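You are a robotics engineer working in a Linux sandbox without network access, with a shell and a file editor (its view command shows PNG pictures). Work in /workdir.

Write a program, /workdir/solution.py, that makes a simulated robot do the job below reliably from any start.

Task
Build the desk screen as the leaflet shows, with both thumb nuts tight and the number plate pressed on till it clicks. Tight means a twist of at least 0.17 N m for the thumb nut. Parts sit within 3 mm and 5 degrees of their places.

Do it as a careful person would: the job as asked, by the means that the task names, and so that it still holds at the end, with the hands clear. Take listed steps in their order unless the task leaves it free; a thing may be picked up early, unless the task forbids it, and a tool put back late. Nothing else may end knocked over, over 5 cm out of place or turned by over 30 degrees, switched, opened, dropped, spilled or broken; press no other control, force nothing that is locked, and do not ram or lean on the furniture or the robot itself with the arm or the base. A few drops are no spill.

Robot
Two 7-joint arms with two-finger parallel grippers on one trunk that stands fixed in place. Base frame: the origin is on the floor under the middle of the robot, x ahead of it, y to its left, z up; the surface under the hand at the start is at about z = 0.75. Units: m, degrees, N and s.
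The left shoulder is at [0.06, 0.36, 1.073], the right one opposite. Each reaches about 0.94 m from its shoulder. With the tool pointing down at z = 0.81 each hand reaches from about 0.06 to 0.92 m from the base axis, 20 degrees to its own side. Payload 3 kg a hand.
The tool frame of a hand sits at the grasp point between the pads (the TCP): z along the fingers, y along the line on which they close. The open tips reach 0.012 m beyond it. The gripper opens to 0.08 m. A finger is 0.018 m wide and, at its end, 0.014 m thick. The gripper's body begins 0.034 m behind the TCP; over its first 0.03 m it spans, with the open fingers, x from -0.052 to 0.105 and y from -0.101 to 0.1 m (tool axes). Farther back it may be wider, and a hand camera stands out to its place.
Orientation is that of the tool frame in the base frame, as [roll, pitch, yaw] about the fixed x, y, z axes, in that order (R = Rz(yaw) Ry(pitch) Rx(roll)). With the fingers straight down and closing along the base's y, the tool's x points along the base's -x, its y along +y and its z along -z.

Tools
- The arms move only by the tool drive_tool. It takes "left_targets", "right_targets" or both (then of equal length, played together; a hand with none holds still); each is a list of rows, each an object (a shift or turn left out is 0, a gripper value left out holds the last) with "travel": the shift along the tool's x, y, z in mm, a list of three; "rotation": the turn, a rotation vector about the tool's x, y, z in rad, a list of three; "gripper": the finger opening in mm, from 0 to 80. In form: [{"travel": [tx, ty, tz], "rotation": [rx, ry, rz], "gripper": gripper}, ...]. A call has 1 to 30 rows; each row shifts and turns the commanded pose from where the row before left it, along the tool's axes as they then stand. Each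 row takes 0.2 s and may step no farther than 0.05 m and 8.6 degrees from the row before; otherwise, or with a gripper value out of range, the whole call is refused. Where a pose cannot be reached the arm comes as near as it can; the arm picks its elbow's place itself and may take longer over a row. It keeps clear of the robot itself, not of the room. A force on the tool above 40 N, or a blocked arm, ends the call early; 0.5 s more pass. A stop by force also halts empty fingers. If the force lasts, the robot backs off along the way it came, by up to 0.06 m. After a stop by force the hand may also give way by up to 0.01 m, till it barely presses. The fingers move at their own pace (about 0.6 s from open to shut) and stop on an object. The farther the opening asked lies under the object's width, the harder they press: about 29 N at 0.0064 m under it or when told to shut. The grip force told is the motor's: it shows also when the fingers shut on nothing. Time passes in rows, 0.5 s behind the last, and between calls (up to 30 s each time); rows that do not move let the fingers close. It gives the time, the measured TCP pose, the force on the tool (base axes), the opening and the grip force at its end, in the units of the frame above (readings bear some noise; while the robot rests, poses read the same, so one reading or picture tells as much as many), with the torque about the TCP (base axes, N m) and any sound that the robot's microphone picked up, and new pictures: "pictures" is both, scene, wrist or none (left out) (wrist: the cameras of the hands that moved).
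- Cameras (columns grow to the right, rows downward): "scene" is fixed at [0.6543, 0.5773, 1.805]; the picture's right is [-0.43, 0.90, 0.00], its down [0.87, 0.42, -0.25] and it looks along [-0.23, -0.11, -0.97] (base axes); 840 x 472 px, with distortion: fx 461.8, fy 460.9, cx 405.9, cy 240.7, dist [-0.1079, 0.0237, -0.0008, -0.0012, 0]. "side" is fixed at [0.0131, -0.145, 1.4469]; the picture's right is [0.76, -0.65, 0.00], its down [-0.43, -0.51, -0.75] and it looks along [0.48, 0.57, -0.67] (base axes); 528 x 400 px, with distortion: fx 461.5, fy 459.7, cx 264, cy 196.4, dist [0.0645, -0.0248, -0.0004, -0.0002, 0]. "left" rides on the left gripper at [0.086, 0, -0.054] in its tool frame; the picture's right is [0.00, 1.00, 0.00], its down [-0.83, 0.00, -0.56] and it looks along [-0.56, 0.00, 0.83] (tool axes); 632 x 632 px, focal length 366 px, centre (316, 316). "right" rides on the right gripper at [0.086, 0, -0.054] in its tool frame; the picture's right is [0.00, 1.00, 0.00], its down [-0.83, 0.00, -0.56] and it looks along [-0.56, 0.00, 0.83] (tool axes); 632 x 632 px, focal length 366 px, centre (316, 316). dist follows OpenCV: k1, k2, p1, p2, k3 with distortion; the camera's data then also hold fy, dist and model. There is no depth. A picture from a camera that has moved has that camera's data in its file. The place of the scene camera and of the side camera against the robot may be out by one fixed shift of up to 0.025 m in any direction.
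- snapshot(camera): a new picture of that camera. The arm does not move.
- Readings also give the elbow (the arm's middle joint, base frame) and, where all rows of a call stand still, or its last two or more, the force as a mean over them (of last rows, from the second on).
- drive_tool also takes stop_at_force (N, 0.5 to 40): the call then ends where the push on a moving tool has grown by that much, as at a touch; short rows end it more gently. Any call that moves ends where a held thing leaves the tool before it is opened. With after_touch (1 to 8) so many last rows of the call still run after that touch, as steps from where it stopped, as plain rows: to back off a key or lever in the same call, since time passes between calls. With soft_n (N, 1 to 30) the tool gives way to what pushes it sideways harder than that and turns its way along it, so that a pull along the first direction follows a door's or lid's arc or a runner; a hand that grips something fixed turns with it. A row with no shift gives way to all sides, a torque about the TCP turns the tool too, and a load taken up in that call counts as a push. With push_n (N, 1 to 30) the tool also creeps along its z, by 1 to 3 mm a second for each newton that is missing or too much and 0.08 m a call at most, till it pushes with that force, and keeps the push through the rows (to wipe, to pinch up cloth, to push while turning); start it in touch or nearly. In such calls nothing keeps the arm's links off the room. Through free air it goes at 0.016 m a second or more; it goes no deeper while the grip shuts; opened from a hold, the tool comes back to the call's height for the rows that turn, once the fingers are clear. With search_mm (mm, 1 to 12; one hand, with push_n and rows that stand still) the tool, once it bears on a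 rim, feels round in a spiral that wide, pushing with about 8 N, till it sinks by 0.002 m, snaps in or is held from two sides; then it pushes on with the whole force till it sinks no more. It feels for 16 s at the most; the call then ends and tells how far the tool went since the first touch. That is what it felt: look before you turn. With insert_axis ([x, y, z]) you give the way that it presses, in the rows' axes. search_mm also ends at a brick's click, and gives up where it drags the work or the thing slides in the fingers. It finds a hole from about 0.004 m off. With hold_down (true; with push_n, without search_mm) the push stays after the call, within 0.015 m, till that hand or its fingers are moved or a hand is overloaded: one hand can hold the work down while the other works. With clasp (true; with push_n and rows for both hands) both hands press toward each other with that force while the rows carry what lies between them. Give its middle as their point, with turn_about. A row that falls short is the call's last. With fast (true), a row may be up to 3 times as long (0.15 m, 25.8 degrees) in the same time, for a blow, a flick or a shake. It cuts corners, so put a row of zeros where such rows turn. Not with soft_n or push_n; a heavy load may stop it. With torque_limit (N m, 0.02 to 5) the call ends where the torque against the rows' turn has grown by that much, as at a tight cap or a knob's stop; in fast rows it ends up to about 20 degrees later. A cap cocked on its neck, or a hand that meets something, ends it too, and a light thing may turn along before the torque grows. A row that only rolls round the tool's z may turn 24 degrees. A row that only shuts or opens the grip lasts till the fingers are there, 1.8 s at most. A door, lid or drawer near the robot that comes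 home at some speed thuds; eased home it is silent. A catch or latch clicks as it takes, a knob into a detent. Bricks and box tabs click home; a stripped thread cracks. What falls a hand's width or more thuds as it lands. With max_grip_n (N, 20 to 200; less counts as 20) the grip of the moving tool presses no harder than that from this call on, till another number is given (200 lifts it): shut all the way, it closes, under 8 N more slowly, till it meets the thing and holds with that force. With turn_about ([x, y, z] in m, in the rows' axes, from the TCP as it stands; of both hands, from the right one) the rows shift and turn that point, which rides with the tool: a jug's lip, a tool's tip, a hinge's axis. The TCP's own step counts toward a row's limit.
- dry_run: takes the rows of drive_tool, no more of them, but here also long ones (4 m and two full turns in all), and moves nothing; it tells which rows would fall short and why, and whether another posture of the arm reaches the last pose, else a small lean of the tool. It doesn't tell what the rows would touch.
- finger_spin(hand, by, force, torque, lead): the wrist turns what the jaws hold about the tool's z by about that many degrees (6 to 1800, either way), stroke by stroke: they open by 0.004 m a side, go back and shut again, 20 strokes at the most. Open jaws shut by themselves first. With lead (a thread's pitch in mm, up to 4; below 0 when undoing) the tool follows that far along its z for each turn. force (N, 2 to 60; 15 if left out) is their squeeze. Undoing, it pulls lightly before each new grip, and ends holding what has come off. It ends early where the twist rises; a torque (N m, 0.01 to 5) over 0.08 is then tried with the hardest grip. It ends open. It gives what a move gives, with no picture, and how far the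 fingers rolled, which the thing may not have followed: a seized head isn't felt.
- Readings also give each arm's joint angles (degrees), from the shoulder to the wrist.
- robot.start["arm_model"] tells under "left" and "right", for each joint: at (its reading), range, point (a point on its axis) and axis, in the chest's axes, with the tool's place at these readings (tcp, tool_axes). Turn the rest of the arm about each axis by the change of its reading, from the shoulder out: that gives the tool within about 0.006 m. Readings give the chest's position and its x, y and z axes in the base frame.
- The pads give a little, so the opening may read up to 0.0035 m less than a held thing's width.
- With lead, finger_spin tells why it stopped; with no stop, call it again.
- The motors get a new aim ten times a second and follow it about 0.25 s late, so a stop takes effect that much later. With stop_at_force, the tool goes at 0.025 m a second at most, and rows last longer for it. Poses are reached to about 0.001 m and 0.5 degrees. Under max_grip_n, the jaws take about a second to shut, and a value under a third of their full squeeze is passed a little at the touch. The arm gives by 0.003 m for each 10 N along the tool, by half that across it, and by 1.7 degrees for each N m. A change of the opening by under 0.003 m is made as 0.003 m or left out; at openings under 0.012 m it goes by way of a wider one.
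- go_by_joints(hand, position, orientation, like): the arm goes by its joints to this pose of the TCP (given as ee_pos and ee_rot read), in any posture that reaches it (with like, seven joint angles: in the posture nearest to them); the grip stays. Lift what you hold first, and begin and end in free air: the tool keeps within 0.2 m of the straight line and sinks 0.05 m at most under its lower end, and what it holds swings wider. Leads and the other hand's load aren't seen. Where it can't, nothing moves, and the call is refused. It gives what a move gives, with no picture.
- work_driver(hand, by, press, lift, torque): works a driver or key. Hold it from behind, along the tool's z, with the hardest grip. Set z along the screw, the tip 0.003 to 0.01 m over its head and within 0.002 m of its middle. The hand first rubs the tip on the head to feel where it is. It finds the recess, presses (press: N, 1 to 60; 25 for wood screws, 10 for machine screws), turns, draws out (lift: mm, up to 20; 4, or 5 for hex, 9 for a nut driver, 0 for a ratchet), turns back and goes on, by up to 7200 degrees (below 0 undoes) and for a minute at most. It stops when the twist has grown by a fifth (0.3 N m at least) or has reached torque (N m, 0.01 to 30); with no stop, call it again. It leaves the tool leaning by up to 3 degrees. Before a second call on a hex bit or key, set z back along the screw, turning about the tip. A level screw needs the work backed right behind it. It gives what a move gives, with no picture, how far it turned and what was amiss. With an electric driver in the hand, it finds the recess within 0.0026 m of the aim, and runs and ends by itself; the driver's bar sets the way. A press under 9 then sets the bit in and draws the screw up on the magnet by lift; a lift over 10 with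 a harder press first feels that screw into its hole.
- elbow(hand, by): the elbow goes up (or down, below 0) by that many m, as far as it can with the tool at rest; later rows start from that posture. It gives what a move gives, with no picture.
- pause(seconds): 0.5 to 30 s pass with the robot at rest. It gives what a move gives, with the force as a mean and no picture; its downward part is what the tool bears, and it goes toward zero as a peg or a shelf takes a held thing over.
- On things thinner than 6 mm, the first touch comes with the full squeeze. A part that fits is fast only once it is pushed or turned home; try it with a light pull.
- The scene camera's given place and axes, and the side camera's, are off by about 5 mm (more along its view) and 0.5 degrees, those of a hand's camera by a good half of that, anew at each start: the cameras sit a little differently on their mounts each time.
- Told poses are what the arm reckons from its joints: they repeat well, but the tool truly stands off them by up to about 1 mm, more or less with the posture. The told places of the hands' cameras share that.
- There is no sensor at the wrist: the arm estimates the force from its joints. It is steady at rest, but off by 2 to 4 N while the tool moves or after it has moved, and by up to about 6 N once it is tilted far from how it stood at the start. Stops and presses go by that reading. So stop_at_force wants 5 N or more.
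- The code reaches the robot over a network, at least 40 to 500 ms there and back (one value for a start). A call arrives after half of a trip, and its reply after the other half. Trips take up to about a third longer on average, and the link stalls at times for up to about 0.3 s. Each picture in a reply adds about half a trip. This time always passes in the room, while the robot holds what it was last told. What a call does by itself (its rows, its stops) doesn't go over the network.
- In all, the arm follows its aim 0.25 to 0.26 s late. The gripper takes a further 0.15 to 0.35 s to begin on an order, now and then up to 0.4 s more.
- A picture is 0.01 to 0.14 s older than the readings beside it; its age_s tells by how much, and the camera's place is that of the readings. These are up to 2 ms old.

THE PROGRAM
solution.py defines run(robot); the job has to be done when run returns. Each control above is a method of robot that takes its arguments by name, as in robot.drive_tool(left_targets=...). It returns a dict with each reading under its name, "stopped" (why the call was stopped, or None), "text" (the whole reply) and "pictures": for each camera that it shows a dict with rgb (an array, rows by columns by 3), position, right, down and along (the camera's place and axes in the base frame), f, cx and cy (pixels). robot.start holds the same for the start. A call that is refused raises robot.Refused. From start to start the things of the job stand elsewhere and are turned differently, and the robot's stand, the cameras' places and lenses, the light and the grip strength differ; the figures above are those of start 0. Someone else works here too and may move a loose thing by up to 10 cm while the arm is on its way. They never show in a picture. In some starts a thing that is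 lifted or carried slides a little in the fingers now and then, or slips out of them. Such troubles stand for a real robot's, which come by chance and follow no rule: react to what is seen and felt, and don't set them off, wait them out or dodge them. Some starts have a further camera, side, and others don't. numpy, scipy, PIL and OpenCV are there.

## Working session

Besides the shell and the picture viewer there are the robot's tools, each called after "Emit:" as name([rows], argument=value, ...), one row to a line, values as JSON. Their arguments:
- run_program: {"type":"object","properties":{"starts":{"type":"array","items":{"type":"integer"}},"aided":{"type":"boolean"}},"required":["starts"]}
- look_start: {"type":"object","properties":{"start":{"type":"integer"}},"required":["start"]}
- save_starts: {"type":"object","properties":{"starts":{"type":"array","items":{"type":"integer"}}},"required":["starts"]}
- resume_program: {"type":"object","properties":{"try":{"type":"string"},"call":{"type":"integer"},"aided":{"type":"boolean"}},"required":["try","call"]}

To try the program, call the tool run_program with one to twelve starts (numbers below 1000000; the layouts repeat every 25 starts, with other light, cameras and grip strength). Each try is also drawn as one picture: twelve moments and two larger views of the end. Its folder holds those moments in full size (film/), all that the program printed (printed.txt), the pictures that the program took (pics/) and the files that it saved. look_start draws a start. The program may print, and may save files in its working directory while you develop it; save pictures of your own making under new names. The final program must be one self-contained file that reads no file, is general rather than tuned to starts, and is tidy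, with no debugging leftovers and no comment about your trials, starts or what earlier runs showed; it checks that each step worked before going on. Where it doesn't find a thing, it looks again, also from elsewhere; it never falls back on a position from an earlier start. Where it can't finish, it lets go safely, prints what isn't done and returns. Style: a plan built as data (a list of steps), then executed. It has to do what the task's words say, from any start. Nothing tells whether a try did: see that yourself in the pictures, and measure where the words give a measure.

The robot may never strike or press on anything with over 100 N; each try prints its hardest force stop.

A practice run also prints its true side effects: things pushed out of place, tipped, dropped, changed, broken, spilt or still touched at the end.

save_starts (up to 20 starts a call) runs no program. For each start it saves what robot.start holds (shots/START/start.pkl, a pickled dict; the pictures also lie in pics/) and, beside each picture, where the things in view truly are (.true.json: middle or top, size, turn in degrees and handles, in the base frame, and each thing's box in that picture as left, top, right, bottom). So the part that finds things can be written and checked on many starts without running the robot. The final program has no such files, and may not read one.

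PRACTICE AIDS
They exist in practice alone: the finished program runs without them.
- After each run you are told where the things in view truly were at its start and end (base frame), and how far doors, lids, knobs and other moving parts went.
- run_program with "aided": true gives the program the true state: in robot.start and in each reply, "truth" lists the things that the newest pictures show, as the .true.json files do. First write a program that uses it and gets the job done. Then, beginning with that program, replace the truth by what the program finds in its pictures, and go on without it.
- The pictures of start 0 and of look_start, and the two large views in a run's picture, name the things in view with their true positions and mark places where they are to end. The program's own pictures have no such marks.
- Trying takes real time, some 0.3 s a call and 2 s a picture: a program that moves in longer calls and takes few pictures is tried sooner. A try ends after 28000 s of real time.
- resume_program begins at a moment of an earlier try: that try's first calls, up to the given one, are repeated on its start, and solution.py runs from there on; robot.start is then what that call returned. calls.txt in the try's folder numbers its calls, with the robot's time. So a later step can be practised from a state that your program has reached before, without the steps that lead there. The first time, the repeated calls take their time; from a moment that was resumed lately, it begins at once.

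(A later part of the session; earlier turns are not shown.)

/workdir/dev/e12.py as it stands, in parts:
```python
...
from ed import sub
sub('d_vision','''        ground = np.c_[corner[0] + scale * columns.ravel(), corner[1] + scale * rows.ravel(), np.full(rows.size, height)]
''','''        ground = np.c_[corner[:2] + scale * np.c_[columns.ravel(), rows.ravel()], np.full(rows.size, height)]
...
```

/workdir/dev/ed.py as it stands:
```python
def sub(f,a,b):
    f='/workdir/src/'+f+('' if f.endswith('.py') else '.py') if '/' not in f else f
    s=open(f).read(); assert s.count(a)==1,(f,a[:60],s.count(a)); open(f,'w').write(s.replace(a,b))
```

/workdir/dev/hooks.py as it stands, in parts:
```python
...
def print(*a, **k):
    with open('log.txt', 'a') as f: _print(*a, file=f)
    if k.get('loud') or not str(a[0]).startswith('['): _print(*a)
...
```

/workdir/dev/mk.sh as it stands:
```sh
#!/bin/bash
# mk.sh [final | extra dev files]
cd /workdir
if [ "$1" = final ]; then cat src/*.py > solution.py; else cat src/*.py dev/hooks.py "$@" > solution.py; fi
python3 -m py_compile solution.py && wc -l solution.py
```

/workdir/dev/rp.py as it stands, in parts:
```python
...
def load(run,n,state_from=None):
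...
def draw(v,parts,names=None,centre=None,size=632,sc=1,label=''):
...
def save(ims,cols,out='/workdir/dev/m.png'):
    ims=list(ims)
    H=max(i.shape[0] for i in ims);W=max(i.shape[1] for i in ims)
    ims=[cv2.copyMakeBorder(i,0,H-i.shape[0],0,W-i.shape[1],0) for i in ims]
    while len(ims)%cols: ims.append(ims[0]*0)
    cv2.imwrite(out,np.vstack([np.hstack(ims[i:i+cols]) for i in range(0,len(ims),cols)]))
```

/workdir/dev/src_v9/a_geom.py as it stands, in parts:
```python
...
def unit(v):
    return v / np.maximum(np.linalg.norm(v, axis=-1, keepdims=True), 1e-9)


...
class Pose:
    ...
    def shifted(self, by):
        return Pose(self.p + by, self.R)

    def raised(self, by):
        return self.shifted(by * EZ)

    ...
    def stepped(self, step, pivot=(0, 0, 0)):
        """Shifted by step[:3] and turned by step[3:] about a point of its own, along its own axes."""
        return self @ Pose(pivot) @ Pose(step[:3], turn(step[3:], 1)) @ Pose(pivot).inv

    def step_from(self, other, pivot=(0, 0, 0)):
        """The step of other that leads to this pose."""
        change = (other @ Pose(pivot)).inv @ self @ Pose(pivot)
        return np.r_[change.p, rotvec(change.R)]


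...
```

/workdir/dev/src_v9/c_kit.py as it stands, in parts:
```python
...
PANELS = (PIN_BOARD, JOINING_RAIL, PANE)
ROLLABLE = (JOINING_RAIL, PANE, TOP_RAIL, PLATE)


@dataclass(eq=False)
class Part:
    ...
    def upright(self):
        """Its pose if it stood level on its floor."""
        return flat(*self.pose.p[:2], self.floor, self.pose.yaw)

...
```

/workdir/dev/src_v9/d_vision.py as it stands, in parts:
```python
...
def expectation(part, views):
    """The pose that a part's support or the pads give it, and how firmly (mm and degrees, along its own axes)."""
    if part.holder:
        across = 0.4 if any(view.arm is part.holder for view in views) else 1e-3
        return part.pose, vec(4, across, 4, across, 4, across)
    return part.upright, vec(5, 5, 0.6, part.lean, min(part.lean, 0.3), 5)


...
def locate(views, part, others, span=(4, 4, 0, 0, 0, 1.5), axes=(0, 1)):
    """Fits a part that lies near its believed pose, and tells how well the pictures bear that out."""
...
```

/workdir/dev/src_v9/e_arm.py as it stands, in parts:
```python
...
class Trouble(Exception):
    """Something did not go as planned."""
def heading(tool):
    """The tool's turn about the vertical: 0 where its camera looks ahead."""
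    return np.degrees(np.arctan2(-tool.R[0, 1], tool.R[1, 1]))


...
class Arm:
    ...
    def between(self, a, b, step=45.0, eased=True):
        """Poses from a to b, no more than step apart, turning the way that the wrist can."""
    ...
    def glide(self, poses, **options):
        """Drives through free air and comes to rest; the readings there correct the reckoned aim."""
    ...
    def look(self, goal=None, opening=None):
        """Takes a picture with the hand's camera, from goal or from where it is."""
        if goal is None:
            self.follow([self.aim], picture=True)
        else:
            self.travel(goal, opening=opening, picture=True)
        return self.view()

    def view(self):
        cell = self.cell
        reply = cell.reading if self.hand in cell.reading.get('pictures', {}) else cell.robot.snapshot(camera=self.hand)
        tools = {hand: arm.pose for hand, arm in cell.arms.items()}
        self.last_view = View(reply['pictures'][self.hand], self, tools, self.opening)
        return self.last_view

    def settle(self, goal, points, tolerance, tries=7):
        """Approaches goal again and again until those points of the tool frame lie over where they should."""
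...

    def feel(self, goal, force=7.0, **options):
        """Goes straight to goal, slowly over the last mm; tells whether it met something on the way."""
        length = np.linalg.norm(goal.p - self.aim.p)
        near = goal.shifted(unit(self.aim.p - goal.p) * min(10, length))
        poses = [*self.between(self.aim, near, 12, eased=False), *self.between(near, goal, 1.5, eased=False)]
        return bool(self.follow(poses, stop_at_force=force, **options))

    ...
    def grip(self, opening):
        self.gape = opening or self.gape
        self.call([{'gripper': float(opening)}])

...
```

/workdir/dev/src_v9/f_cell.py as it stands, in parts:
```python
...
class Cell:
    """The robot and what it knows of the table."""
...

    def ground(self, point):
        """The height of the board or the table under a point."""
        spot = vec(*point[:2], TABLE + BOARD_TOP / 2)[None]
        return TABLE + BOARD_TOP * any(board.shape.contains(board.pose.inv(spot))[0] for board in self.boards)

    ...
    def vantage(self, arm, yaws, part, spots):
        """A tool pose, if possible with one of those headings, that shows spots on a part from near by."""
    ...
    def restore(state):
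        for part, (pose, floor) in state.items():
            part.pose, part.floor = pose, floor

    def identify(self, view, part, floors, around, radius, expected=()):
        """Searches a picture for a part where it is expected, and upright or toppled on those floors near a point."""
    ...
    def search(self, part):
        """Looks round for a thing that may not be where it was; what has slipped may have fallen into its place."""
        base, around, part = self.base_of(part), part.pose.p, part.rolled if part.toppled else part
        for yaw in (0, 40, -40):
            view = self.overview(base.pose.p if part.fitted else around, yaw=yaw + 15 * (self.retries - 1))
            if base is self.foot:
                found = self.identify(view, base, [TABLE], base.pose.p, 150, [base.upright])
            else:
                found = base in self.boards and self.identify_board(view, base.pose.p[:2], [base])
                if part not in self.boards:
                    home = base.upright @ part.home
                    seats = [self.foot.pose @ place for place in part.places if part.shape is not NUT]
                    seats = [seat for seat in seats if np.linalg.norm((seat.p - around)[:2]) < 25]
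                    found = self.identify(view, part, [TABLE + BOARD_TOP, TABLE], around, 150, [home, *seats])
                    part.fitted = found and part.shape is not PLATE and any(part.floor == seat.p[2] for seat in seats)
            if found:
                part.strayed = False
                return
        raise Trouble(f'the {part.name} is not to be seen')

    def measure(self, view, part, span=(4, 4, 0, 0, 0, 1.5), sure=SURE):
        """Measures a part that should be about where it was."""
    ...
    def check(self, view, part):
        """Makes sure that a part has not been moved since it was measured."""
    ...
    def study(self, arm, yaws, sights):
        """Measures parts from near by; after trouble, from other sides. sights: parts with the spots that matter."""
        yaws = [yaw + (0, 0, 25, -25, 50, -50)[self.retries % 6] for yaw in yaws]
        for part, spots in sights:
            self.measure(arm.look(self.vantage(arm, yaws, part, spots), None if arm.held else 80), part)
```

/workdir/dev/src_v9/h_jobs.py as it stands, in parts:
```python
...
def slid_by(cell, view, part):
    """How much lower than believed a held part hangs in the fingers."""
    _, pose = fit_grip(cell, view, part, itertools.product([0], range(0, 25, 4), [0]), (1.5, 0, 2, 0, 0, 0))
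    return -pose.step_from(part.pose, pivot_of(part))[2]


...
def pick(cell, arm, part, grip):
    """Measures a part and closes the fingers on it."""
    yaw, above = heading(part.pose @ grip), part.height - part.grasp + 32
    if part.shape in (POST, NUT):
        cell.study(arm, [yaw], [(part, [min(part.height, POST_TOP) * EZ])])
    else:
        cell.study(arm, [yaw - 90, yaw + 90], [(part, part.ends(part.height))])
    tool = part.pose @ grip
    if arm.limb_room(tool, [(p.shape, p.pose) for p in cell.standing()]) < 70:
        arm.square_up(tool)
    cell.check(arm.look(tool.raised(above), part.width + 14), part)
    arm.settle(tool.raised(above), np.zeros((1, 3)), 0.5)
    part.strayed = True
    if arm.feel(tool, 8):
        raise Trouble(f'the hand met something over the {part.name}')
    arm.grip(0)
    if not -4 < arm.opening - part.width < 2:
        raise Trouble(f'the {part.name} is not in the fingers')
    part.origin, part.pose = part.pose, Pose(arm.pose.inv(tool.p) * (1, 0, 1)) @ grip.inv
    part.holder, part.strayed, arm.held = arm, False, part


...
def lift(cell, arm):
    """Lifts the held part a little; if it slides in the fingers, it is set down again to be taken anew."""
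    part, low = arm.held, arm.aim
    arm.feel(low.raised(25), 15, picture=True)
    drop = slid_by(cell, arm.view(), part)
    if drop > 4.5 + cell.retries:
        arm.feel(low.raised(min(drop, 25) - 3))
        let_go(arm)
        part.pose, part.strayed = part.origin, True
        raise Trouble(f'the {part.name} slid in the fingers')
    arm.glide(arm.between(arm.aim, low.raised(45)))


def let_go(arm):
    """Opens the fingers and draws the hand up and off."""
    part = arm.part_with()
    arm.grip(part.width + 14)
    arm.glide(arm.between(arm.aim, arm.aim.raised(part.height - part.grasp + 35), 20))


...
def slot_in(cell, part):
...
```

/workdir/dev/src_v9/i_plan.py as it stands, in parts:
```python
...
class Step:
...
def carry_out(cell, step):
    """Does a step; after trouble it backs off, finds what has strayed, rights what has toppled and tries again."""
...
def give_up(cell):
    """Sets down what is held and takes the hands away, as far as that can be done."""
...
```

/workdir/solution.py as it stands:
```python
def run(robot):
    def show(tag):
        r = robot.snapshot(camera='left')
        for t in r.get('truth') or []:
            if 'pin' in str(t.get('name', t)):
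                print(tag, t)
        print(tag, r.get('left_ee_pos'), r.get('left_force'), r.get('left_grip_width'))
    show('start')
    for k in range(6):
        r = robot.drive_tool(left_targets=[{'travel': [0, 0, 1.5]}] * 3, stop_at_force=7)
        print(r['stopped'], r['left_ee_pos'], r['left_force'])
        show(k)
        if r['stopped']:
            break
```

```bash
cd /workdir && sed -n 112,144p runs/050_start189914/log.txt | cut -c1-190; cat > dev/t15.py <<'EOT'
exec(open('/workdir/dev/rp.py').read())
R='/workdir/runs/050_start189914'
ims=[]
for n in (31,32,33,36,37,38):
    v,parts=load(R,n); ims.append(draw(v,parts,['pin board','panel stand']))
save(ims,3)
EOT
python3 dev/t15.py
```

```text
[ 267.2 #74] locate pin board HELD [32] q0.57 moved [-0.   -0.13 -2.06  0.1   0.28  0.04] [ 0.06  0.02 85.84] y179.96 t179.70
[ 267.2 #74] locate pin board HELD [32] q0.53 moved [-0.   -0.16  1.12  0.06 -0.5   0.  ] [-1.12 -0.07 86.66] y180.00 t179.50
[ 267.2 #74] locate pin board HELD [32] q0.43 moved [ 0.   -0.11  3.37  0.17 -3.13 -0.01] [-5.18  0.15 88.26] y-179.99 t176.87
[ 267.2 #74] locate pin board HELD [32] q0.38 moved [ 0.   -0.09  1.47  0.01 -0.36  0.06] [-0.97 -0.08 94.31] y179.94 t179.64
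[ 267.2 #74] locate pin board HELD [32] q0.35 moved [ 0.01 -0.08 -0.48 -0.09 -2.45  0.03] [ -4.66  -0.24 100.15] y179.97 t177.55
[ 267.2 #74] slid_by pin board -1.3
[ 270.7 #76] TEXT stopped in row 7 (left hand): the held thing left the tool; the commanded pose is now the measured one ('l', array([ 465.4,  375.1, 1025.9]), array([ 1.4,  1.1, -0.3]))
[ 270.7 #76] TROUBLE Trouble the pin board slipped out of the fingers
While trying to slide the pin board into the grooves: the pin board slipped out of the fingers
[ 271.8 #77] grip 26.0 26.0 0.0 [1.2 1.  0. ]
[ 275.2 #78] weigh panel stand 33 q0.81 [450.81 326.71 749.44] y-16.68 t0.01
[ 275.2 #78] locate pin board  [33] q0.50 moved [ 4.49  1.21  0.08  0.04 -0.02 -0.09] [469.8  374.47 754.08] y-16.77 t0.05
[ 275.2 #78] locate pin board  [33] q0.54 moved [19.13 -1.55 -0.06  0.08 -0.01  0.35] [459.34 317.56 771.94] y-16.71 t0.08
[ 275.2 #78] locate pin board  [33] q0.51 moved [-0.14 -1.64 -0.32 -0.14  0.08 -0.99] [420.93 329.11 771.68] y-16.63 t0.16
[ 275.2 #78] locate pin board  [33] q0.53 moved [ 0.23 -3.21 -0.15  0.07  0.03  0.34] [452.78 319.52 771.85] y-16.73 t0.08
[ 275.2 #78] locate pin board  [33] q0.35 moved [-8.96 -1.96 -0.09 -0.06  0.04 -0.88] [414.35 273.18 771.91] y-16.51 t0.07
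[ 275.2 #78] locate pin board  [33] q0.74 moved [-0.84  1.84 -0.24  0.53  0.05  0.25] [467.24 366.66 771.76] y-16.81 t0.53
[ 275.2 #78] locate pin board  [33] q0.32 moved [ 0.28  1.52 -0.12  0.51 -0.01  0.33] [456.22 370.03 771.88] y-16.74 t0.51
[ 275.2 #78] locate pin board  [33] q0.39 moved [-14.56   3.73   0.04   0.1   -0.01   0.44] [422.68 296.49 772.04] y-16.62 t0.10
[ 275.2 #78] locate pin board  [33] q0.38 moved [-12.74  -0.65   0.1    0.09  -0.07   0.3 ] [423.07 271.46 772.1 ] y-15.33 t0.11
[ 275.2 #78] TRANSFER pin board left 45 place [ 0.  0. 38.] grip [ 0.  0. 76.] 0
[ 287.0 #79] locate first post  [34] q0.88 moved [-0.08  0.1  -0.01  0.05  0.01  0.09] [608.94   9.17 762.47] y172.91 t0.29
[ 291.5 #80] locate second post  [35] q0.69 moved [-0.31 -0.34  0.06 -0.09  0.07  0.36] [312.87  46.95 761.64] y-8.26 t0.14
[ 296.8 #81] locate pin board  [36] q0.36 moved [-0.09 -0.32  0.89 -0.4  -0.27  0.18] [467.06 366.37 772.64] y-16.64 t0.26
[ 296.8 #81] locate pin board  [36] q0.41 moved [-1.55 -0.62  0.05  0.17 -0.32  0.23] [465.57 366.51 772.05] y-16.59 t0.36
[ 296.8 #81] locate pin board  [36] q0.42 moved [ 0.84 -0.15  0.07  0.04 -0.06 -1.39] [468.01 366.29 773.07] y-16.70 t0.07
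[ 296.8 #81] locate pin board  [36] q0.38 moved [-0.12 -0.11  0.14  0.05 -0.2   1.7 ] [467.09 366.59 773.14] y-16.62 t0.20
[ 296.8 #81] locate pin board  [36] q0.39 moved [-2.78  4.04 -0.04 -0.23 -0.05  0.3 ] [465.75 371.33 770.96] y-16.52 t0.23
[ 304.7 #82] locate pin board  [37] q0.43 moved [-0.2  -0.97 -0.84 -0.14  0.09  0.36] [467.54 365.42 772.22] y-16.34 t0.11
[ 308.8 #84] settle [-0.22 -0.27  0.23]
[ 312.6 #85] feel False miss [ 0.08 -0.57  0.03  0.14 -0.08  0.  ] F [0.7 1.5 0.7] T [-0.15, 0.12, 0.1] q [  1   4  -2 155   0  21 -17]
[ 313.8 #86] grip 0 11.799999999999999 39.5 [1.  2.9 2.1]
[ 316.3 #87] feel False miss [-0.42 -0.47 -0.67  0.14 -0.08  0.  ] F [ 0.8  0.5 -2.7] T [-0.22, 0.17, 0.04] q [  1  -1  -2 155   0  26 -17]
```

View /workdir/dev/m.png

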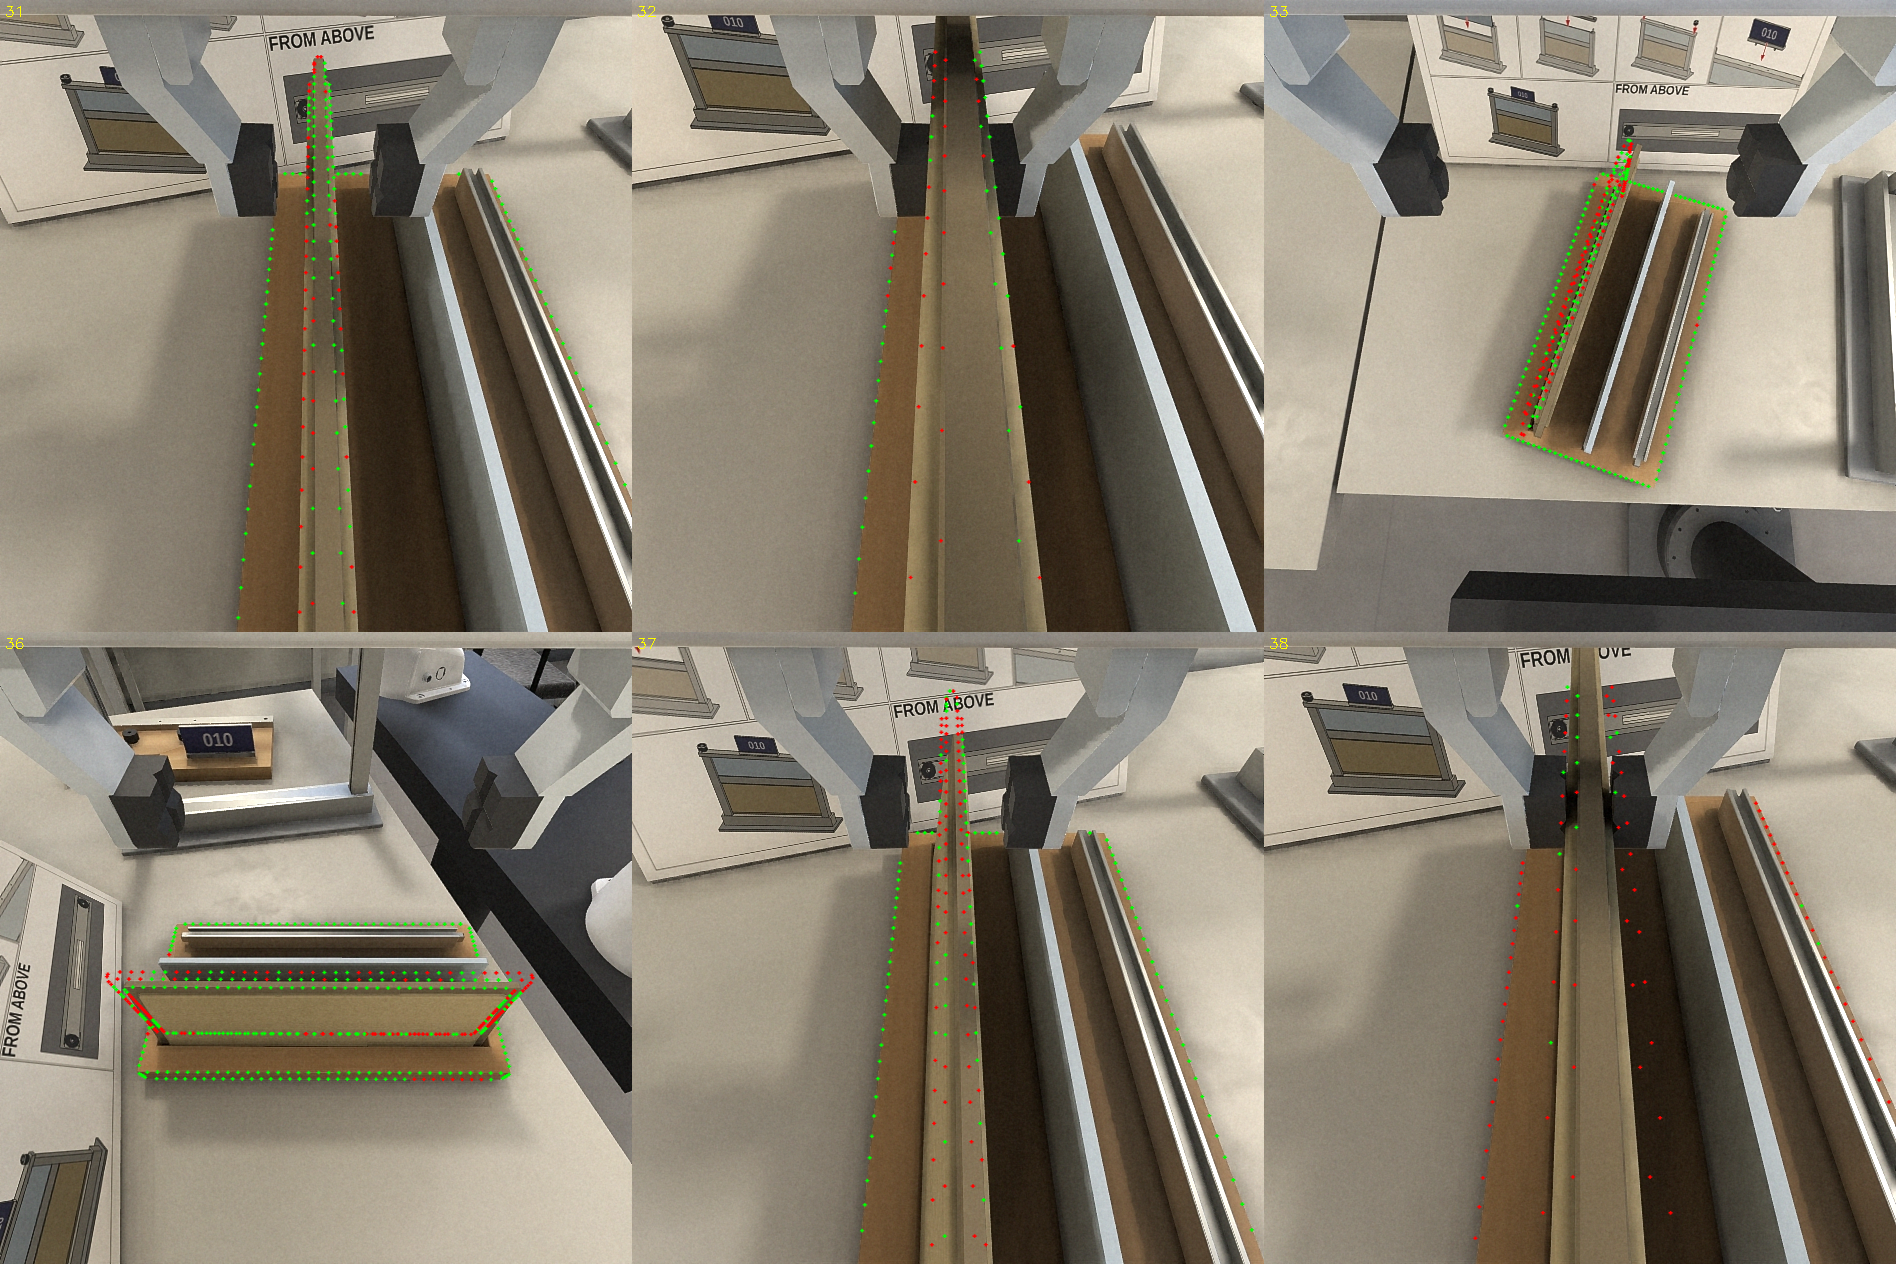

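```bash
cd /workdir && grep -H "TROUBLE.*\(pin board\|frosted pane\|post\) slipped" runs/0[3-5]*/log.txt | cut -c1-160; cat src/a_geom.py src/g_places.py
```

```text
runs/040_start231/log.txt:[  78.0 #18] TROUBLE Trouble the first post slipped out of the fingers
runs/047_start44446/log.txt:[  82.6 #18] TROUBLE Trouble the first post slipped out of the fingers
runs/048_start312/log.txt:[ 280.8 #72] TROUBLE Trouble the pin board slipped out of the fingers
runs/050_start145508/log.txt:[ 161.0 #42] TROUBLE Trouble the first post slipped out of the fingers
runs/050_start189914/log.txt:[  95.8 #21] TROUBLE Trouble the first post slipped out of the fingers
runs/050_start189914/log.txt:[ 270.7 #76] TROUBLE Trouble the pin board slipped out of the fingers
"""Builds the desk screen: posts, pin board, joining rail, pane, top rail, thumb nuts and number plate.

Lengths are in mm and angles in degrees, in the robot's base frame. Parts are found by fitting the edges
of their models to the hand cameras' pictures; every pick and every fit is checked before the next step.
"""
import copy
import itertools
from contextlib import suppress
from dataclasses import dataclass, replace
from functools import cached_property, lru_cache, partial

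import cv2
import numpy as np
from scipy.ndimage import gaussian_filter1d
from scipy.spatial import ConvexHull
from scipy.spatial.transform import Rotation

HANDS = ('left', 'right')
EX, EY, EZ = np.eye(3)


# ---------------------------------------------------------------- poses

def vec(*values):
    return np.array(values, float)


def unit(v):
    return v / np.maximum(np.linalg.norm(v, axis=-1, keepdims=True), 1e-9)


def wrap(angle, period=360.0):
    return (angle + period / 2) % period - period / 2


def turn(axis, degrees):
    return Rotation.from_rotvec(np.radians(degrees) * np.asarray(axis, float)).as_matrix()


def rotvec(R):
    """The rotation vector of a matrix, in degrees."""
    return np.degrees(Rotation.from_matrix(R).as_rotvec())


class Pose:
    """A rigid transform."""

    def __init__(self, p=(0, 0, 0), R=None):
        self.p = np.array(p, float)
        self.R = np.eye(3) if R is None else np.array(R, float)

    def __matmul__(self, other):
        return Pose(self.R @ other.p + self.p, self.R @ other.R)

    def __call__(self, points):
        return np.asarray(points, float) @ self.R.T + self.p

    @property
    def inv(self):
        return Pose(-self.R.T @ self.p, self.R.T)

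    @property
    def yaw(self):
        return np.degrees(np.arctan2(self.R[1, 0], self.R[0, 0]))

    @property
    def tilt(self):
        return np.degrees(np.arccos(np.clip(self.R[2, 2], -1, 1)))

    def shifted(self, by):
        return Pose(self.p + by, self.R)

    def raised(self, by):
        return self.shifted(by * EZ)

    def nudged(self, step):
        """Shifted by step[:3] and turned by step[3:] about its own origin, along the outer axes."""
        return Pose(self.p + step[:3], turn(step[3:], 1) @ self.R)

    def minus(self, other):
        """The step that nudges other onto this pose."""
        return np.r_[self.p - other.p, rotvec(self.R @ other.R.T)]

    def stepped(self, step, pivot=(0, 0, 0)):
        """Shifted by step[:3] and turned by step[3:] about a point of its own, along its own axes."""
        return self @ Pose(pivot) @ Pose(step[:3], turn(step[3:], 1)) @ Pose(pivot).inv

    def step_from(self, other, pivot=(0, 0, 0)):
        """The step of other that leads to this pose."""
        change = (other @ Pose(pivot)).inv @ self @ Pose(pivot)
        return np.r_[change.p, rotvec(change.R)]


def flat(x, y, z, yaw=0.0):
    return Pose((x, y, z), turn(EZ, yaw))


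# ---------------------------------------------------------------- where the parts belong, and how to reach there

@lru_cache(maxsize=None)
def grips_of(part):
    """Ways to hold a part, as poses of the tool in the part's frame, each with how much it is disliked."""
    if part.shape is NUT:
        return [(flat(0, 0, part.grasp, yaw) @ DOWN, 0) for yaw in range(0, 360, 15)]
    ways, posts = [(0, 0, 0)], []
    if part.shape in PANELS:
        ways = itertools.product((0, -8, 8), (0, -15, 15, -30, 30), [0])
        posts = [flat(0, 0, 0, flip) @ SOCKET for flip in (0, 180)]
    if part.shape is TOP_RAIL:
        ways += [(0, along, 0) for along in (-15, 15, -30, 30)]
    if part.shape is FOOT:
        ways += [(10, 0, 0), (20, 0, 0), (0, 0, 14)]
    grips = []
    for (pitch, along, up), yaw in itertools.product(ways, (0, 180)):
        height = max(part.grasp + up + 0.15 * abs(pitch), part.height - 28 + max(pitch, -1.9 * pitch))
        grip = Pose((along, 0, height), pointing(yaw, pitch))
        if all(gap(hand_shape(part.width + 14), part.place @ grip, POST, post) > 4 for post in posts):
            grips.append((grip, abs(pitch) + 0.6 * abs(along) + 3 * up))
    return grips


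@dataclass
class Transfer:
    """An arm and a grip that take a part to a place on the foot."""
    arm: Arm
    grip: Pose
    place: Pose
    ease: float
    merit: float


def transfers(cell, part, places, foot=None):
    """All ways to take a part to one of the places, those farthest from the arms' limits first."""
    arms, grips = ([part.holder], [(part.pose.inv, 0)]) if part.holder else (cell.arms.values(), grips_of(part))
    found = []
    for arm, (grip, dislike) in itertools.product(arms, grips):
        take = arm.aim if part.holder else part.pose @ grip
        first = min(arm.ease(take), arm.ease(take.raised(50)), 45)
        for place in places:
            put = (foot or cell.foot.pose) @ place @ grip
            ease = min(first, arm.ease(put), arm.ease(put.raised(part.entry + 40))) if first > -60 else first
            awkward = sum(max(0, abs(arm.swing(tool)) - 80) for tool in (take, put))
            found.append(Transfer(arm, grip, place, ease, ease - dislike - 0.2 * awkward))
    return sorted(found, key=lambda transfer: -transfer.merit)


def open_places(cell, part, foot=None):
    """The places that are left for a part; of two like parts, each gets the one that suits both best."""
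    places, twins = part.places, [p for p in cell.like(part.shape) if p is not part]
    if not twins:
        return places
    if twins[0].fitted:
        return [max(places, key=lambda place: np.linalg.norm(cell.foot.pose(place.p) - twins[0].pose.p))]
    merits = [[transfers(cell, p, [place], foot)[0].merit for place in places] for p in (part, twins[0])]
    return [places[max((0, 1), key=lambda i: min(merits[0][i], merits[1][1 - i]))]]


def cramp(part, transfer, foot):
    """How many mm of room the hand or the arm lacks at the pick, beside a screen built on a foot at that pose."""
    arm, tool = transfer.arm, part.pose @ transfer.grip
    room = min(gap(hand_shape(part.width + 14), tool, SCREEN, foot), arm.limb_room(tool, [(SCREEN, foot)]) - 4)
    return max(0.0, 18 - room) + 6 * np.clip(6 - room, 0, 6)


def best_transfer(cell, part):
    """The best transfer that leaves the hand room at both ends."""
    ways = transfers(cell, part, open_places(cell, part))
    if part.holder:
        return ways[0]
    ways = [way for way in ways if way.ease > -8]
    for way in sorted(ways, key=lambda way: 3 * cramp(part, way, cell.foot.pose) - way.merit):
        room = lambda pose: way.arm.room(pose @ way.grip, part.width + 14, ignore=[part, way.arm.other])
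        if room(part.pose) > 1.2 and room(cell.foot.pose @ way.place) > 3.5:
            return way
    part.strayed = True
    raise Trouble(f'neither hand can get at the {part.name}')


def guides_of(cell, part, place):
    """The parts that lead a part to its place, each with the spot on it that does so."""
    if part.shape is POST:
        return [(cell.foot, vec(*place.p[:2], BEAM_TOP))]
    if part.shape is PLATE:
        return [(nut, nut.height * EZ) for nut in cell.like(NUT)]
    posts = sorted(cell.like(POST), key=lambda post: np.linalg.norm(post.pose.p - cell.foot.pose(place.p)))
    spot = vec(GROOVE_X, 0, POST_TOP) if part.shape in PANELS else vec(STUD_X, 0, STUD_TOP)
    return [(post, spot) for post in (posts[:1] if part.shape is NUT else posts)]


def seat_of(cell, part, place):
    """Where a part has to go, by how its guides really stand."""
    nominal = cell.foot.pose @ place
    points = np.array([guide.pose(spot) for guide, spot in guides_of(cell, part, place)])
    run = points[-1] - points[0]
    askew = wrap(np.degrees(np.arctan2(run[1], run[0])) - nominal.yaw, 180) if len(points) > 1 else 0
    return flat(*points.mean(0)[:2], nominal.p[2], nominal.yaw + askew)


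def foot_is_clear(cell, pose, margin):
    return all(gap(FOOT, pose, board.shape, board.pose) > margin for board in cell.boards)


def foot_can_go(cell, arm, grip, goal):
    """Whether an arm can carry the foot, with what stands on it, to goal without touching anything."""
    foot, before = cell.foot, cell.state()
    take = foot.pose @ grip
    for tool in (take, *arm.between(take, goal @ grip, 20)):
        cell.move_to(foot, tool @ grip.inv)
        clear = foot_is_clear(cell, foot.pose, 3) and arm.room(tool, foot.width + 14, ignore=[foot, arm.other]) > 5
        if not clear:
            break
    cell.restore(before)
    return clear


def foot_transfer(cell, goal):
    """The best way to carry the foot to goal, or None."""
    ways = []
    for arm, (grip, dislike) in itertools.product(cell.arms.values(), grips_of(cell.foot)):
        take, put = cell.foot.pose @ grip, goal @ grip
        ease = min(arm.ease(take), arm.ease(put), 45)
        if ease > 5 and abs(arm.swing(put) - arm.swing(take)) < 90:
            ways.append(Transfer(arm, grip, goal, ease, ease - dislike))
    ways.sort(key=lambda way: -way.merit)
    return next((way for way in ways if foot_can_go(cell, way.arm, way.grip, goal)), None)


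def shortfall(cell, part, place, foot, ease):
    """With the foot at that pose: how many mm of that ease, or of room, the best transfer of a part lacks."""
    least = np.inf
    for way in transfers(cell, part, [place], foot):
        if least > max(ease - way.ease, 0):
            least = min(least, max(ease - way.ease, cramp(part, way, foot)))
    return least


def best_foot_shift(cell):
    """The least shift of the foot that leaves the arms reach and room for all parts; None if it is best left."""
    foot, reluctance = cell.foot.pose, 40 + 25 * len(cell.carried_by(cell.foot))
    if not foot_transfer(cell, foot):
        return None
    parts = [p for p in cell.parts.values() if p.place is not None and not p.fitted and p is cell.like(p.shape)[0]]
    wanted = {p: min(22.0, max(arm.ease(p.pose @ grip) for arm in cell.arms.values() for grip, _ in grips_of(p)[:2]))
              for p in parts}
    corners = list(itertools.product(*FOOT.boxes[0]))
    moves = []
    for x, y, yaw in itertools.product(range(-120, 121, 15), range(-120, 121, 15), range(-60, 61, 6)):
        far = np.hypot(x, y)
        cost = reluctance * (far + abs(yaw) > 0) + far + 1.5 * abs(yaw) + 60 * (far > 46 or abs(yaw) > 26)
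        moves.append((cost, flat(foot.p[0] + x, foot.p[1] + y, TABLE, foot.yaw + yaw)))
    best = np.inf, None
    for cost, pose in sorted(moves, key=lambda move: move[0]):
        if cost >= best[0]:
            break
        if cost and (cell.outside(pose(corners)).max() > 8 or not foot_is_clear(cell, pose, 25)):
            continue
        worst = 0.0
        for part in parts:
            lacks = [shortfall(cell, part, place, pose, wanted[part]) for place in part.places]
            worst = max(worst, max(lacks) if len(cell.like(part.shape)) > 1 else min(lacks))
            if cost + 8 * worst >= best[0]:
                break
        else:
            transfer = foot_transfer(cell, pose) if cost else None
            if transfer or not cost:
                best = cost + 8 * worst, transfer
    return best[1]
```

```bash
cd /workdir && cat > dev/t15.py <<'EOT'
exec(open('/workdir/dev/rp.py').read())
R='/workdir/runs/050_start189914'
ims=[]
for n in (30,33,36,37,39,40,41,44,45,46,47,51,52,53,57,58):
    v,parts=load(R,n,state_from=min(n+1,61) if n not in (30,37) else n)
    p=parts['pin board']; p.holder=None; home=parts['panel stand'].upright@p.home
    known=[q for q in parts.values() if q.pose is not None]
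    res=[]
    for roll in range(-24,25,4):
      for up in (0,6):
        p.lean=10; p.pose=home.stepped(vec(0,0,up,roll,0,0),(0,0,14)); p.floor=p.pose.p[2]
        q=locate([v],p,known,(5,4,0,0,0,1.5))
        res.append((q,roll,up,p.pose))
    res.sort(key=lambda r:-r[0])
    print(n)
    for q,roll,up,pose in res[:4]: print('   q%.2f'%q,roll,up,pose.step_from(home),'centre',pose((0,0,50)))
    p.pose=res[0][3]
    if n in (33,36,39,40,41,44): ims.append(draw(v,parts,['pin board']))
save(ims,3)
EOT
time python3 dev/t15.py
```

```text
30
   q0.90 0 0 [ 0.51  0.16 -0.65  0.1   0.02 -0.07] centre [465.52 375.11 803.35]
   q0.68 0 6 [-3.76  3.5   5.49  0.01 -0.17  0.12] centre [462.25 379.65 809.49]
   q0.55 -20 6 [  0.93  -2.04   6.49 -20.77   0.03   0.06] centre [470.38 389.96 807.24]
   q0.55 -24 0 [ -4.69  -4.26   0.33 -20.58  -0.02   0.07] centre [464.28 389.3  801.14]
33
   q0.76 8 6 [-5.19  1.7   6.17  7.96  0.05 -0.04] centre [458.72 371.08 809.69]
   q0.69 4 0 [ 4.78 -3.29 -0.18  1.57  0.06 -0.04] centre [468.44 368.75 803.8 ]
   q0.59 12 0 [-5.48  6.71  0.32 11.63 -0.12 -0.93] centre [458.76 373.   803.29]
   q0.58 12 6 [ 4.07  6.1   6.43 11.16 -0.13 -0.66] centre [467.87 370.06 809.49]
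36
   q0.94 8 0 [ 2.22  1.62 -0.02  7.47  0.03 -0.17] centre [465.9  369.28 803.55]
   q0.77 8 6 [-1.11  4.58  5.64  7.49 -0.04 -0.14] centre [463.49 373.08 809.21]
   q0.69 12 6 [ 2.09  1.99  7.81  9.32 -0.04 -0.1 ] centre [465.36 368.16 811.15]
   q0.61 4 6 [ 2.25 -0.68  3.76  4.96  0.06 -0.17] centre [465.92 369.14 807.57]
37
   q0.34 20 6 [ 0.42  6.55  7.   20.39 -0.03  0.02] centre [462.41 364.08 807.87]
   q0.33 -24 0 [  1.3   -6.02   1.16 -24.19   0.06  -0.33] centre [470.65 388.06 800.77]
   q0.30 -24 6 [  0.04  -4.29   7.2  -23.72  -0.01  -0.04] centre [469.73 389.75 806.98]
   q0.29 -20 6 [  0.61  -0.72   6.79 -18.9   -0.11   0.52] centre [470.02 389.3  808.09]
39
   q0.86 -24 6 [  1.77  -3.85   6.92 -24.23   0.11   0.08] centre [470.69 388.53 806.51]
   q0.74 -24 0 [  0.68  -0.91   0.54 -23.62   0.29   0.17] centre [470.48 391.15 800.35]
   q0.64 -20 0 [  1.74  -6.03   0.   -23.04   0.25   0.17] centre [469.86 385.5  800.01]
   q0.61 16 0 [-0.77  3.87  0.41 14.6   0.01  0.01] centre [460.9  364.94 802.79]
40
   q0.87 -24 6 [  1.64  -3.71   6.53 -24.09   0.02   0.01] centre [471.35 388.61 806.17]
   q0.63 -24 0 [  1.12  -5.82   1.17 -23.99   0.03  -0.35] centre [470.28 386.64 800.85]
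   q0.55 24 0 [-4.72  8.33  1.27 22.89 -0.06 -0.14] centre [457.18 363.82 801.34]
   q0.53 -20 0 [  1.64  -5.71  -0.61 -22.72   0.21   0.09] centre [470.6  385.6  799.51]
41
   q0.94 -24 6 [  1.69  -4.12   6.97 -24.27   0.16   0.01] centre [470.7  388.61 806.55]
   q0.81 -24 0 [  1.24  -4.24   1.58 -24.57   0.1   -0.04] centre [470.26 388.86 801.05]
   q0.66 -20 0 [  1.38  -2.71   0.42 -20.38   0.54   0.1 ] centre [470.2  386.95 801.29]
   q0.62 -20 6 [  1.79  -2.34   6.26 -19.96   0.68   0.24] centre [470.7  386.83 807.25]
44
   q0.79 -24 6 [  3.24  -3.92   7.76 -24.69   0.    -0.11] centre [472.23 388.71 807.19]
   q0.53 -24 0 [  0.4   -5.76   1.48 -24.51   0.13  -0.01] centre [469.02 387.59 800.97]
   q0.50 -20 6 [  6.    -8.95   7.54 -22.4   -0.11  -0.13] centre [472.82 381.38 807.76]
   q0.41 4 0 [-0.64 -1.08  0.18  3.78  0.03 -0.07] centre [462.41 369.36 804.07]
45
   q0.84 -24 6 [  1.68  -4.14   6.78 -24.39   0.15   0.04] centre [470.85 388.47 806.31]
   q0.75 -24 0 [  0.22  -0.6    0.11 -23.7    0.29   0.18] centre [470.41 391.73 799.9 ]
   q0.62 -20 0 [  1.66  -5.93   0.1  -22.91   0.27   0.1 ] centre [470.08 385.61 800.16]
   q0.61 20 6 [-0.02  5.55  6.64 18.54 -0.02 -0.01] centre [461.42 363.27 808.04]
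46
   q0.87 -24 6 [  1.6   -3.66   6.4  -24.05   0.02  -0.05] centre [470.58 388.71 806.06]
   q0.59 12 0 [ 1.04  1.6   0.43 13.78  0.02 -0.04] centre [462.29 362.98 802.99]
   q0.57 16 0 [-0.27  8.07  0.58 19.06 -0.01 -0.02] centre [461.6  365.33 801.84]
   q0.57 -20 0 [  2.61  -5.69  -0.09 -23.06  -0.01   0.66] centre [470.6  385.76 799.92]
47
   q0.92 -24 6 [  1.73  -4.07   6.99 -24.33   0.07   0.01] centre [470.77 388.52 806.56]
   q0.84 -24 0 [  1.15  -2.83   1.12 -24.07   0.07  -0.04] centre [470.52 389.68 800.78]
   q0.65 -20 6 [  1.79  -2.09   6.53 -19.65   0.45  -0.04] centre [470.62 386.68 807.62]
   q0.63 -20 0 [  1.25  -1.15   0.39 -19.59   0.4   -0.1 ] centre [470.33 387.71 801.49]
51
   q0.83 -24 6 [  1.76  -4.18   6.73 -24.46   0.1    0.11] centre [470.95 388.28 806.24]
   q0.59 20 0 [-2.04  7.04  0.71 20.95  0.    0.03] centre [459.41 363.18 801.4 ]
   q0.54 -20 0 [  1.65  -5.92   0.01 -22.97   0.31   0.11] centre [470.18 385.46 800.05]
   q0.52 -24 0 [  2.31  -6.61   0.93 -23.79   0.1    0.56] centre [470.56 385.31 800.68]
52
   q0.90 -24 6 [  1.61  -3.74   6.32 -24.09  -0.1   -0.11] centre [470.65 388.36 805.96]
   q0.71 -24 0 [  1.48  -6.03   0.86 -23.97   0.08  -0.14] centre [469.99 386.06 800.55]
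   q0.50 -20 0 [  1.4   -5.24  -0.52 -21.95  -0.36  -0.3 ] centre [469.33 385.39 799.85]
   q0.48 20 0 [ 1.55  9.78  0.87 20.47  0.02 -0.09] centre [463.65 365.01 801.71]
53
   q0.87 -24 6 [  1.53  -4.02   6.6  -24.32   0.16   0.02] centre [470.53 388.53 806.16]
   q0.78 -24 0 [  0.79  -1.73   0.63 -23.88   0.23   0.09] centre [470.4  390.59 800.35]
   q0.63 8 0 [-6.37  3.69  0.07  8.89  0.02 -0.1 ] centre [456.93 371.09 803.47]
   q0.58 -20 6 [  1.73  -2.33   6.42 -19.31   0.67   0.17] centre [470.44 386.09 807.61]
57
   q0.90 -24 6 [  1.7   -3.7    6.44 -24.08   0.08   0.06] centre [470.86 388.72 806.09]
   q0.60 -24 0 [  1.02  -5.83   1.16 -24.02   0.06  -0.42] centre [469.64 386.82 800.83]
   q0.54 20 0 [ 0.67  0.82  0.91 18.7  -0.03  0.  ] centre [460.61 358.48 802.27]
   q0.54 -20 0 [  1.87  -5.71  -0.84 -22.69   0.19   0.25] centre [470.17 385.67 799.29]
58
   q0.86 -24 6 [  2.77  -3.91   6.6  -24.18  -0.12   0.03] centre [471.69 388.35 806.21]
   q0.67 -20 0 [  2.56  -5.54   0.18 -22.75   0.    -0.15] centre [470.81 385.71 800.29]
   q0.66 -24 0 [ -1.29   0.04  -0.35 -22.76   0.09   0.16] centre [468.75 392.17 799.76]
   q0.63 -20 6 [ -0.45  -7.87   6.9  -23.21  -0.21  -0.2 ] centre [467.2  384.75 806.86]
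real	0m30.950s
user	0m51.225s
sys	0m0.323s
```

```bash
cd /workdir && cat dev/ed.py && python3 - <<'EOT'
exec(open('/workdir/dev/ed.py').read())
sub('c_kit', """ROLLABLE = (JOINING_RAIL, PANE, TOP_RAIL, PLATE)
""", """ROLLABLE = (JOINING_RAIL, PANE, TOP_RAIL, PLATE)
LEANINGS = {PIN_BOARD: ((1.6, 0.2, 7.5), (3.9, 6.7, 24.2)), PANE: ((0.7, 0.3, 6),)}     # in their slots: y, z, roll
""")
sub('d_vision', """    return part.upright, vec(5, 5, 0.6, part.lean, min(part.lean, 0.3), 5)""",
"""    if part.pose.tilt > 4:
        return part.pose, vec(5, 1, 0.6, 2, 0.3, 1)
    return part.upright, vec(5, 5, 0.6, part.lean, part.lean, 5)""")
sub('f_cell', """    def ground(self, point):""", '''    def rests_of(self, part):
        """How a part may stand in its place on its board: upright, or leaning in its slot."""
        home, leanings = self.parts[part.board].upright @ part.home, LEANINGS.get(part.shape, ())
        return [home, *(home.stepped(vec(0, s * y, z, s * roll, 0, 0)) for y, z, roll in leanings for s in BOTH)]

    def ground(self, point):''')
sub('f_cell', """                    home = base.upright @ part.home
                    seats =""", """                    seats =""")
sub('f_cell', """                    found = self.identify(view, part, [TABLE + BOARD_TOP, TABLE], around, 150, [home, *seats])""",
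"""                    expected = self.rests_of(part) + seats
                    found = self.identify(view, part, [TABLE + BOARD_TOP, TABLE], around, 150, expected)""")
sub('f_cell', """            self.measure(arm.look(self.vantage(arm, yaws, part, spots), None if arm.held else 80), part)""",
"""            view = arm.look(self.vantage(arm, yaws, part, spots), None if arm.held else 80)
            if self.retries and part.shape in LEANINGS:
                self.identify(view, part, [], part.pose.p, 0, [part.pose, *self.rests_of(part)])
            self.measure(view, part)""")
sub('e_arm', '''    def feel(self, goal, force=7.0, **options):
        """Goes straight to goal, slowly over the last mm; tells whether it met something on the way."""
        length = np.linalg.norm(goal.p - self.aim.p)
        near = goal.shifted(unit(self.aim.p - goal.p) * min(10, length))''',
'''    def feel(self, goal, force=7.0, slow=10.0, **options):
        """Goes straight to goal, gently over the last slow mm; tells whether it met something on the way."""
        length = np.linalg.norm(goal.p - self.aim.p)
        near = goal.shifted(unit(self.aim.p - goal.p) * min(slow, length))''')
sub('h_jobs', "        arm.feel(low.raised(min(drop, 25) - 3))\n", "        arm.feel(low, slow=25)\n")
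sub('h_jobs', """    drop = slid_by(cell, arm.view(), part)
    if drop > 4.5 + cell.retries:
""", """    if slid_by(cell, arm.view(), part) > 4.5 + cell.retries:
""")
sub('h_jobs', "    yaw, above = heading(part.pose @ grip), part.height - part.grasp + 32\n", "    yaw = heading(part.pose @ grip)\n")
sub('h_jobs', """    tool = part.pose @ grip
    if arm.limb_room""", """    tool = part.pose @ grip
    above = part.pose @ grip.raised(part.height - part.grasp + 32)
    if arm.limb_room""")
sub('h_jobs', """    cell.check(arm.look(tool.raised(above), part.width + 14), part)
    arm.settle(tool.raised(above), np.zeros((1, 3)), 0.5)""", """    cell.check(arm.look(above, part.width + 14), part)
    arm.settle(above, np.zeros((1, 3)), 0.5)""")
sub('h_jobs', """    arm.glide(arm.between(arm.aim, arm.aim.raised(part.height - part.grasp + 35), 20))""",
"""    arm.glide(arm.between(arm.aim, arm.aim.shifted((part.height - part.grasp + 35) * part.pose.R[:, 2]), 20))""")
EOT
grep -n "\.lean\|lean=" src/*.py | cut -c1-140; awk 'length>120' src/*.py; sed -n 1,200p dev/hooks.py | grep -n "def restore" -A25; grep -n "feel" dev/hooks.py
```

```text
def sub(f,a,b):
    f='/workdir/src/'+f+('' if f.endswith('.py') else '.py') if '/' not in f else f
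    s=open(f).read(); assert s.count(a)==1,(f,a[:60],s.count(a)); open(f,'w').write(s.replace(a,b))
src/c_kit.py:86:        Part('first post', POST, fittings, flat(30, 45, 4, -90), SOCKET, 26, 186, 22, lean=0.3),
src/c_kit.py:87:        Part('second post', POST, fittings, flat(110, 45, 4), SOCKET, 26, 186, 22, lean=0.3),
src/c_kit.py:88:        Part('pin board', PIN_BOARD, stand, flat(0, 50, 4), flat(0, 0, 38), 170, 76, 12, lean=0.3),
src/c_kit.py:90:        Part('frosted pane', PANE, stand, flat(0, -5, 8), flat(0, 0, 146.5), 62, 35, 6, lean=0.3),
src/c_kit.py:94:        Part('number plate', PLATE, fittings, flat(-85, 45, BOARD_TOP), flat(0, 0, 218), 8, 21, 5, lean=0.3),
src/d_vision.py:153:    return part.upright, vec(5, 5, 0.6, part.lean, part.lean, 5)
src/f_cell.py:150:        screen.lean = 0.2
10:def restore(cell, run, last=999):
11-    import glob
12-    for f in sorted(glob.glob(f'/workdir/runs/{run}/v*.pkl'))[:last]:
13-        d = pickle.load(open(f, 'rb')); cell.arms[d['hand']].mount = Pose(*d['mount'])
14-    for k, (pose, floor, holder, fitted, board) in d['state'].items():
15-        p = cell.parts[k]; p.pose = None if pose is None else Pose(*pose); p.floor = floor; p.holder = cell.arms.get(holder); p.fitted = fitted; p.board = board
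16-        if p.holder: p.holder.held = p
17-    for arm in cell.arms.values(): arm.calibrated = True; arm.view()
18-    cell.middle = (cell.boards[0].pose.p + cell.boards[1].pose.p) / 2
19-DEV = {'n': 0, 'cell': None, 'save': True}
20-def clock(): return f"[{DEV['cell'].reading['clock']:6.1f} #{DEV.get('calls',0)}]" if DEV['cell'] else ''
21-def fmt(p): return f'{p.p} y{p.yaw:.2f} t{p.tilt:.2f}'
22-def _wrap(obj, name, after):
23-    orig = getattr(obj, name) if not isinstance(obj, dict) else obj[name]
24-    def f(*a, **k):
25-        r = orig(*a, **k); after(r, *a, **k); return r
26-    if isinstance(obj, dict): obj[name] = f
27-    else: setattr(obj, name, f)
28-def _init(r, self, robot):
29-    DEV['cell'] = self
30-_wrap(Cell, '__init__', _init)
31-def _note(r, self, reply):
32-    DEV['calls'] = DEV.get('calls', 0) + 1
33-    extra = [l for l in reply['text'].split('\n') if not l.startswith(('left_', 'right_', 'chest', 'clock', 'left joints', 'right joints', 'truth'))]
34-    if extra: print(clock(), 'TEXT', ' | '.join(extra)[:420], *[(h[0], self.arms[h].pose.p, self.arms[h].force) for h in HANDS if self.arms[h].held])
35-    if reply.get('truth'):
61:_wrap(Arm, 'feel', lambda r, self, goal, *a, **k: print(clock(), 'feel', r, 'miss', self.pose.minus(goal), 'F', self.force, 'T', self.cell.reading[self.hand + '_ft_torque'], 'q', np.round(self.cell.reading[self.hand + '_joint angles']).astype(int)))
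```

```bash
cd /workdir && cat > dev/x8.py <<'EOT'
def run(robot):
    cell = Cell(robot); restore(cell, '050_start189914', 33)
    cell.parts['pin board'].strayed = True
    def job(cell, part):
        if not cell.retries: raise Trouble('slipped')
        slot_in(cell, part)
    for step in [Step('pin', job, 'pin board'), PLAN[6]]:
        if not carry_out(cell, step):
            give_up(cell); print('Not done', step.what); return
    print('done')
EOT
dev/mk.sh dev/x8.py
```

```text
2031 solution.py
```

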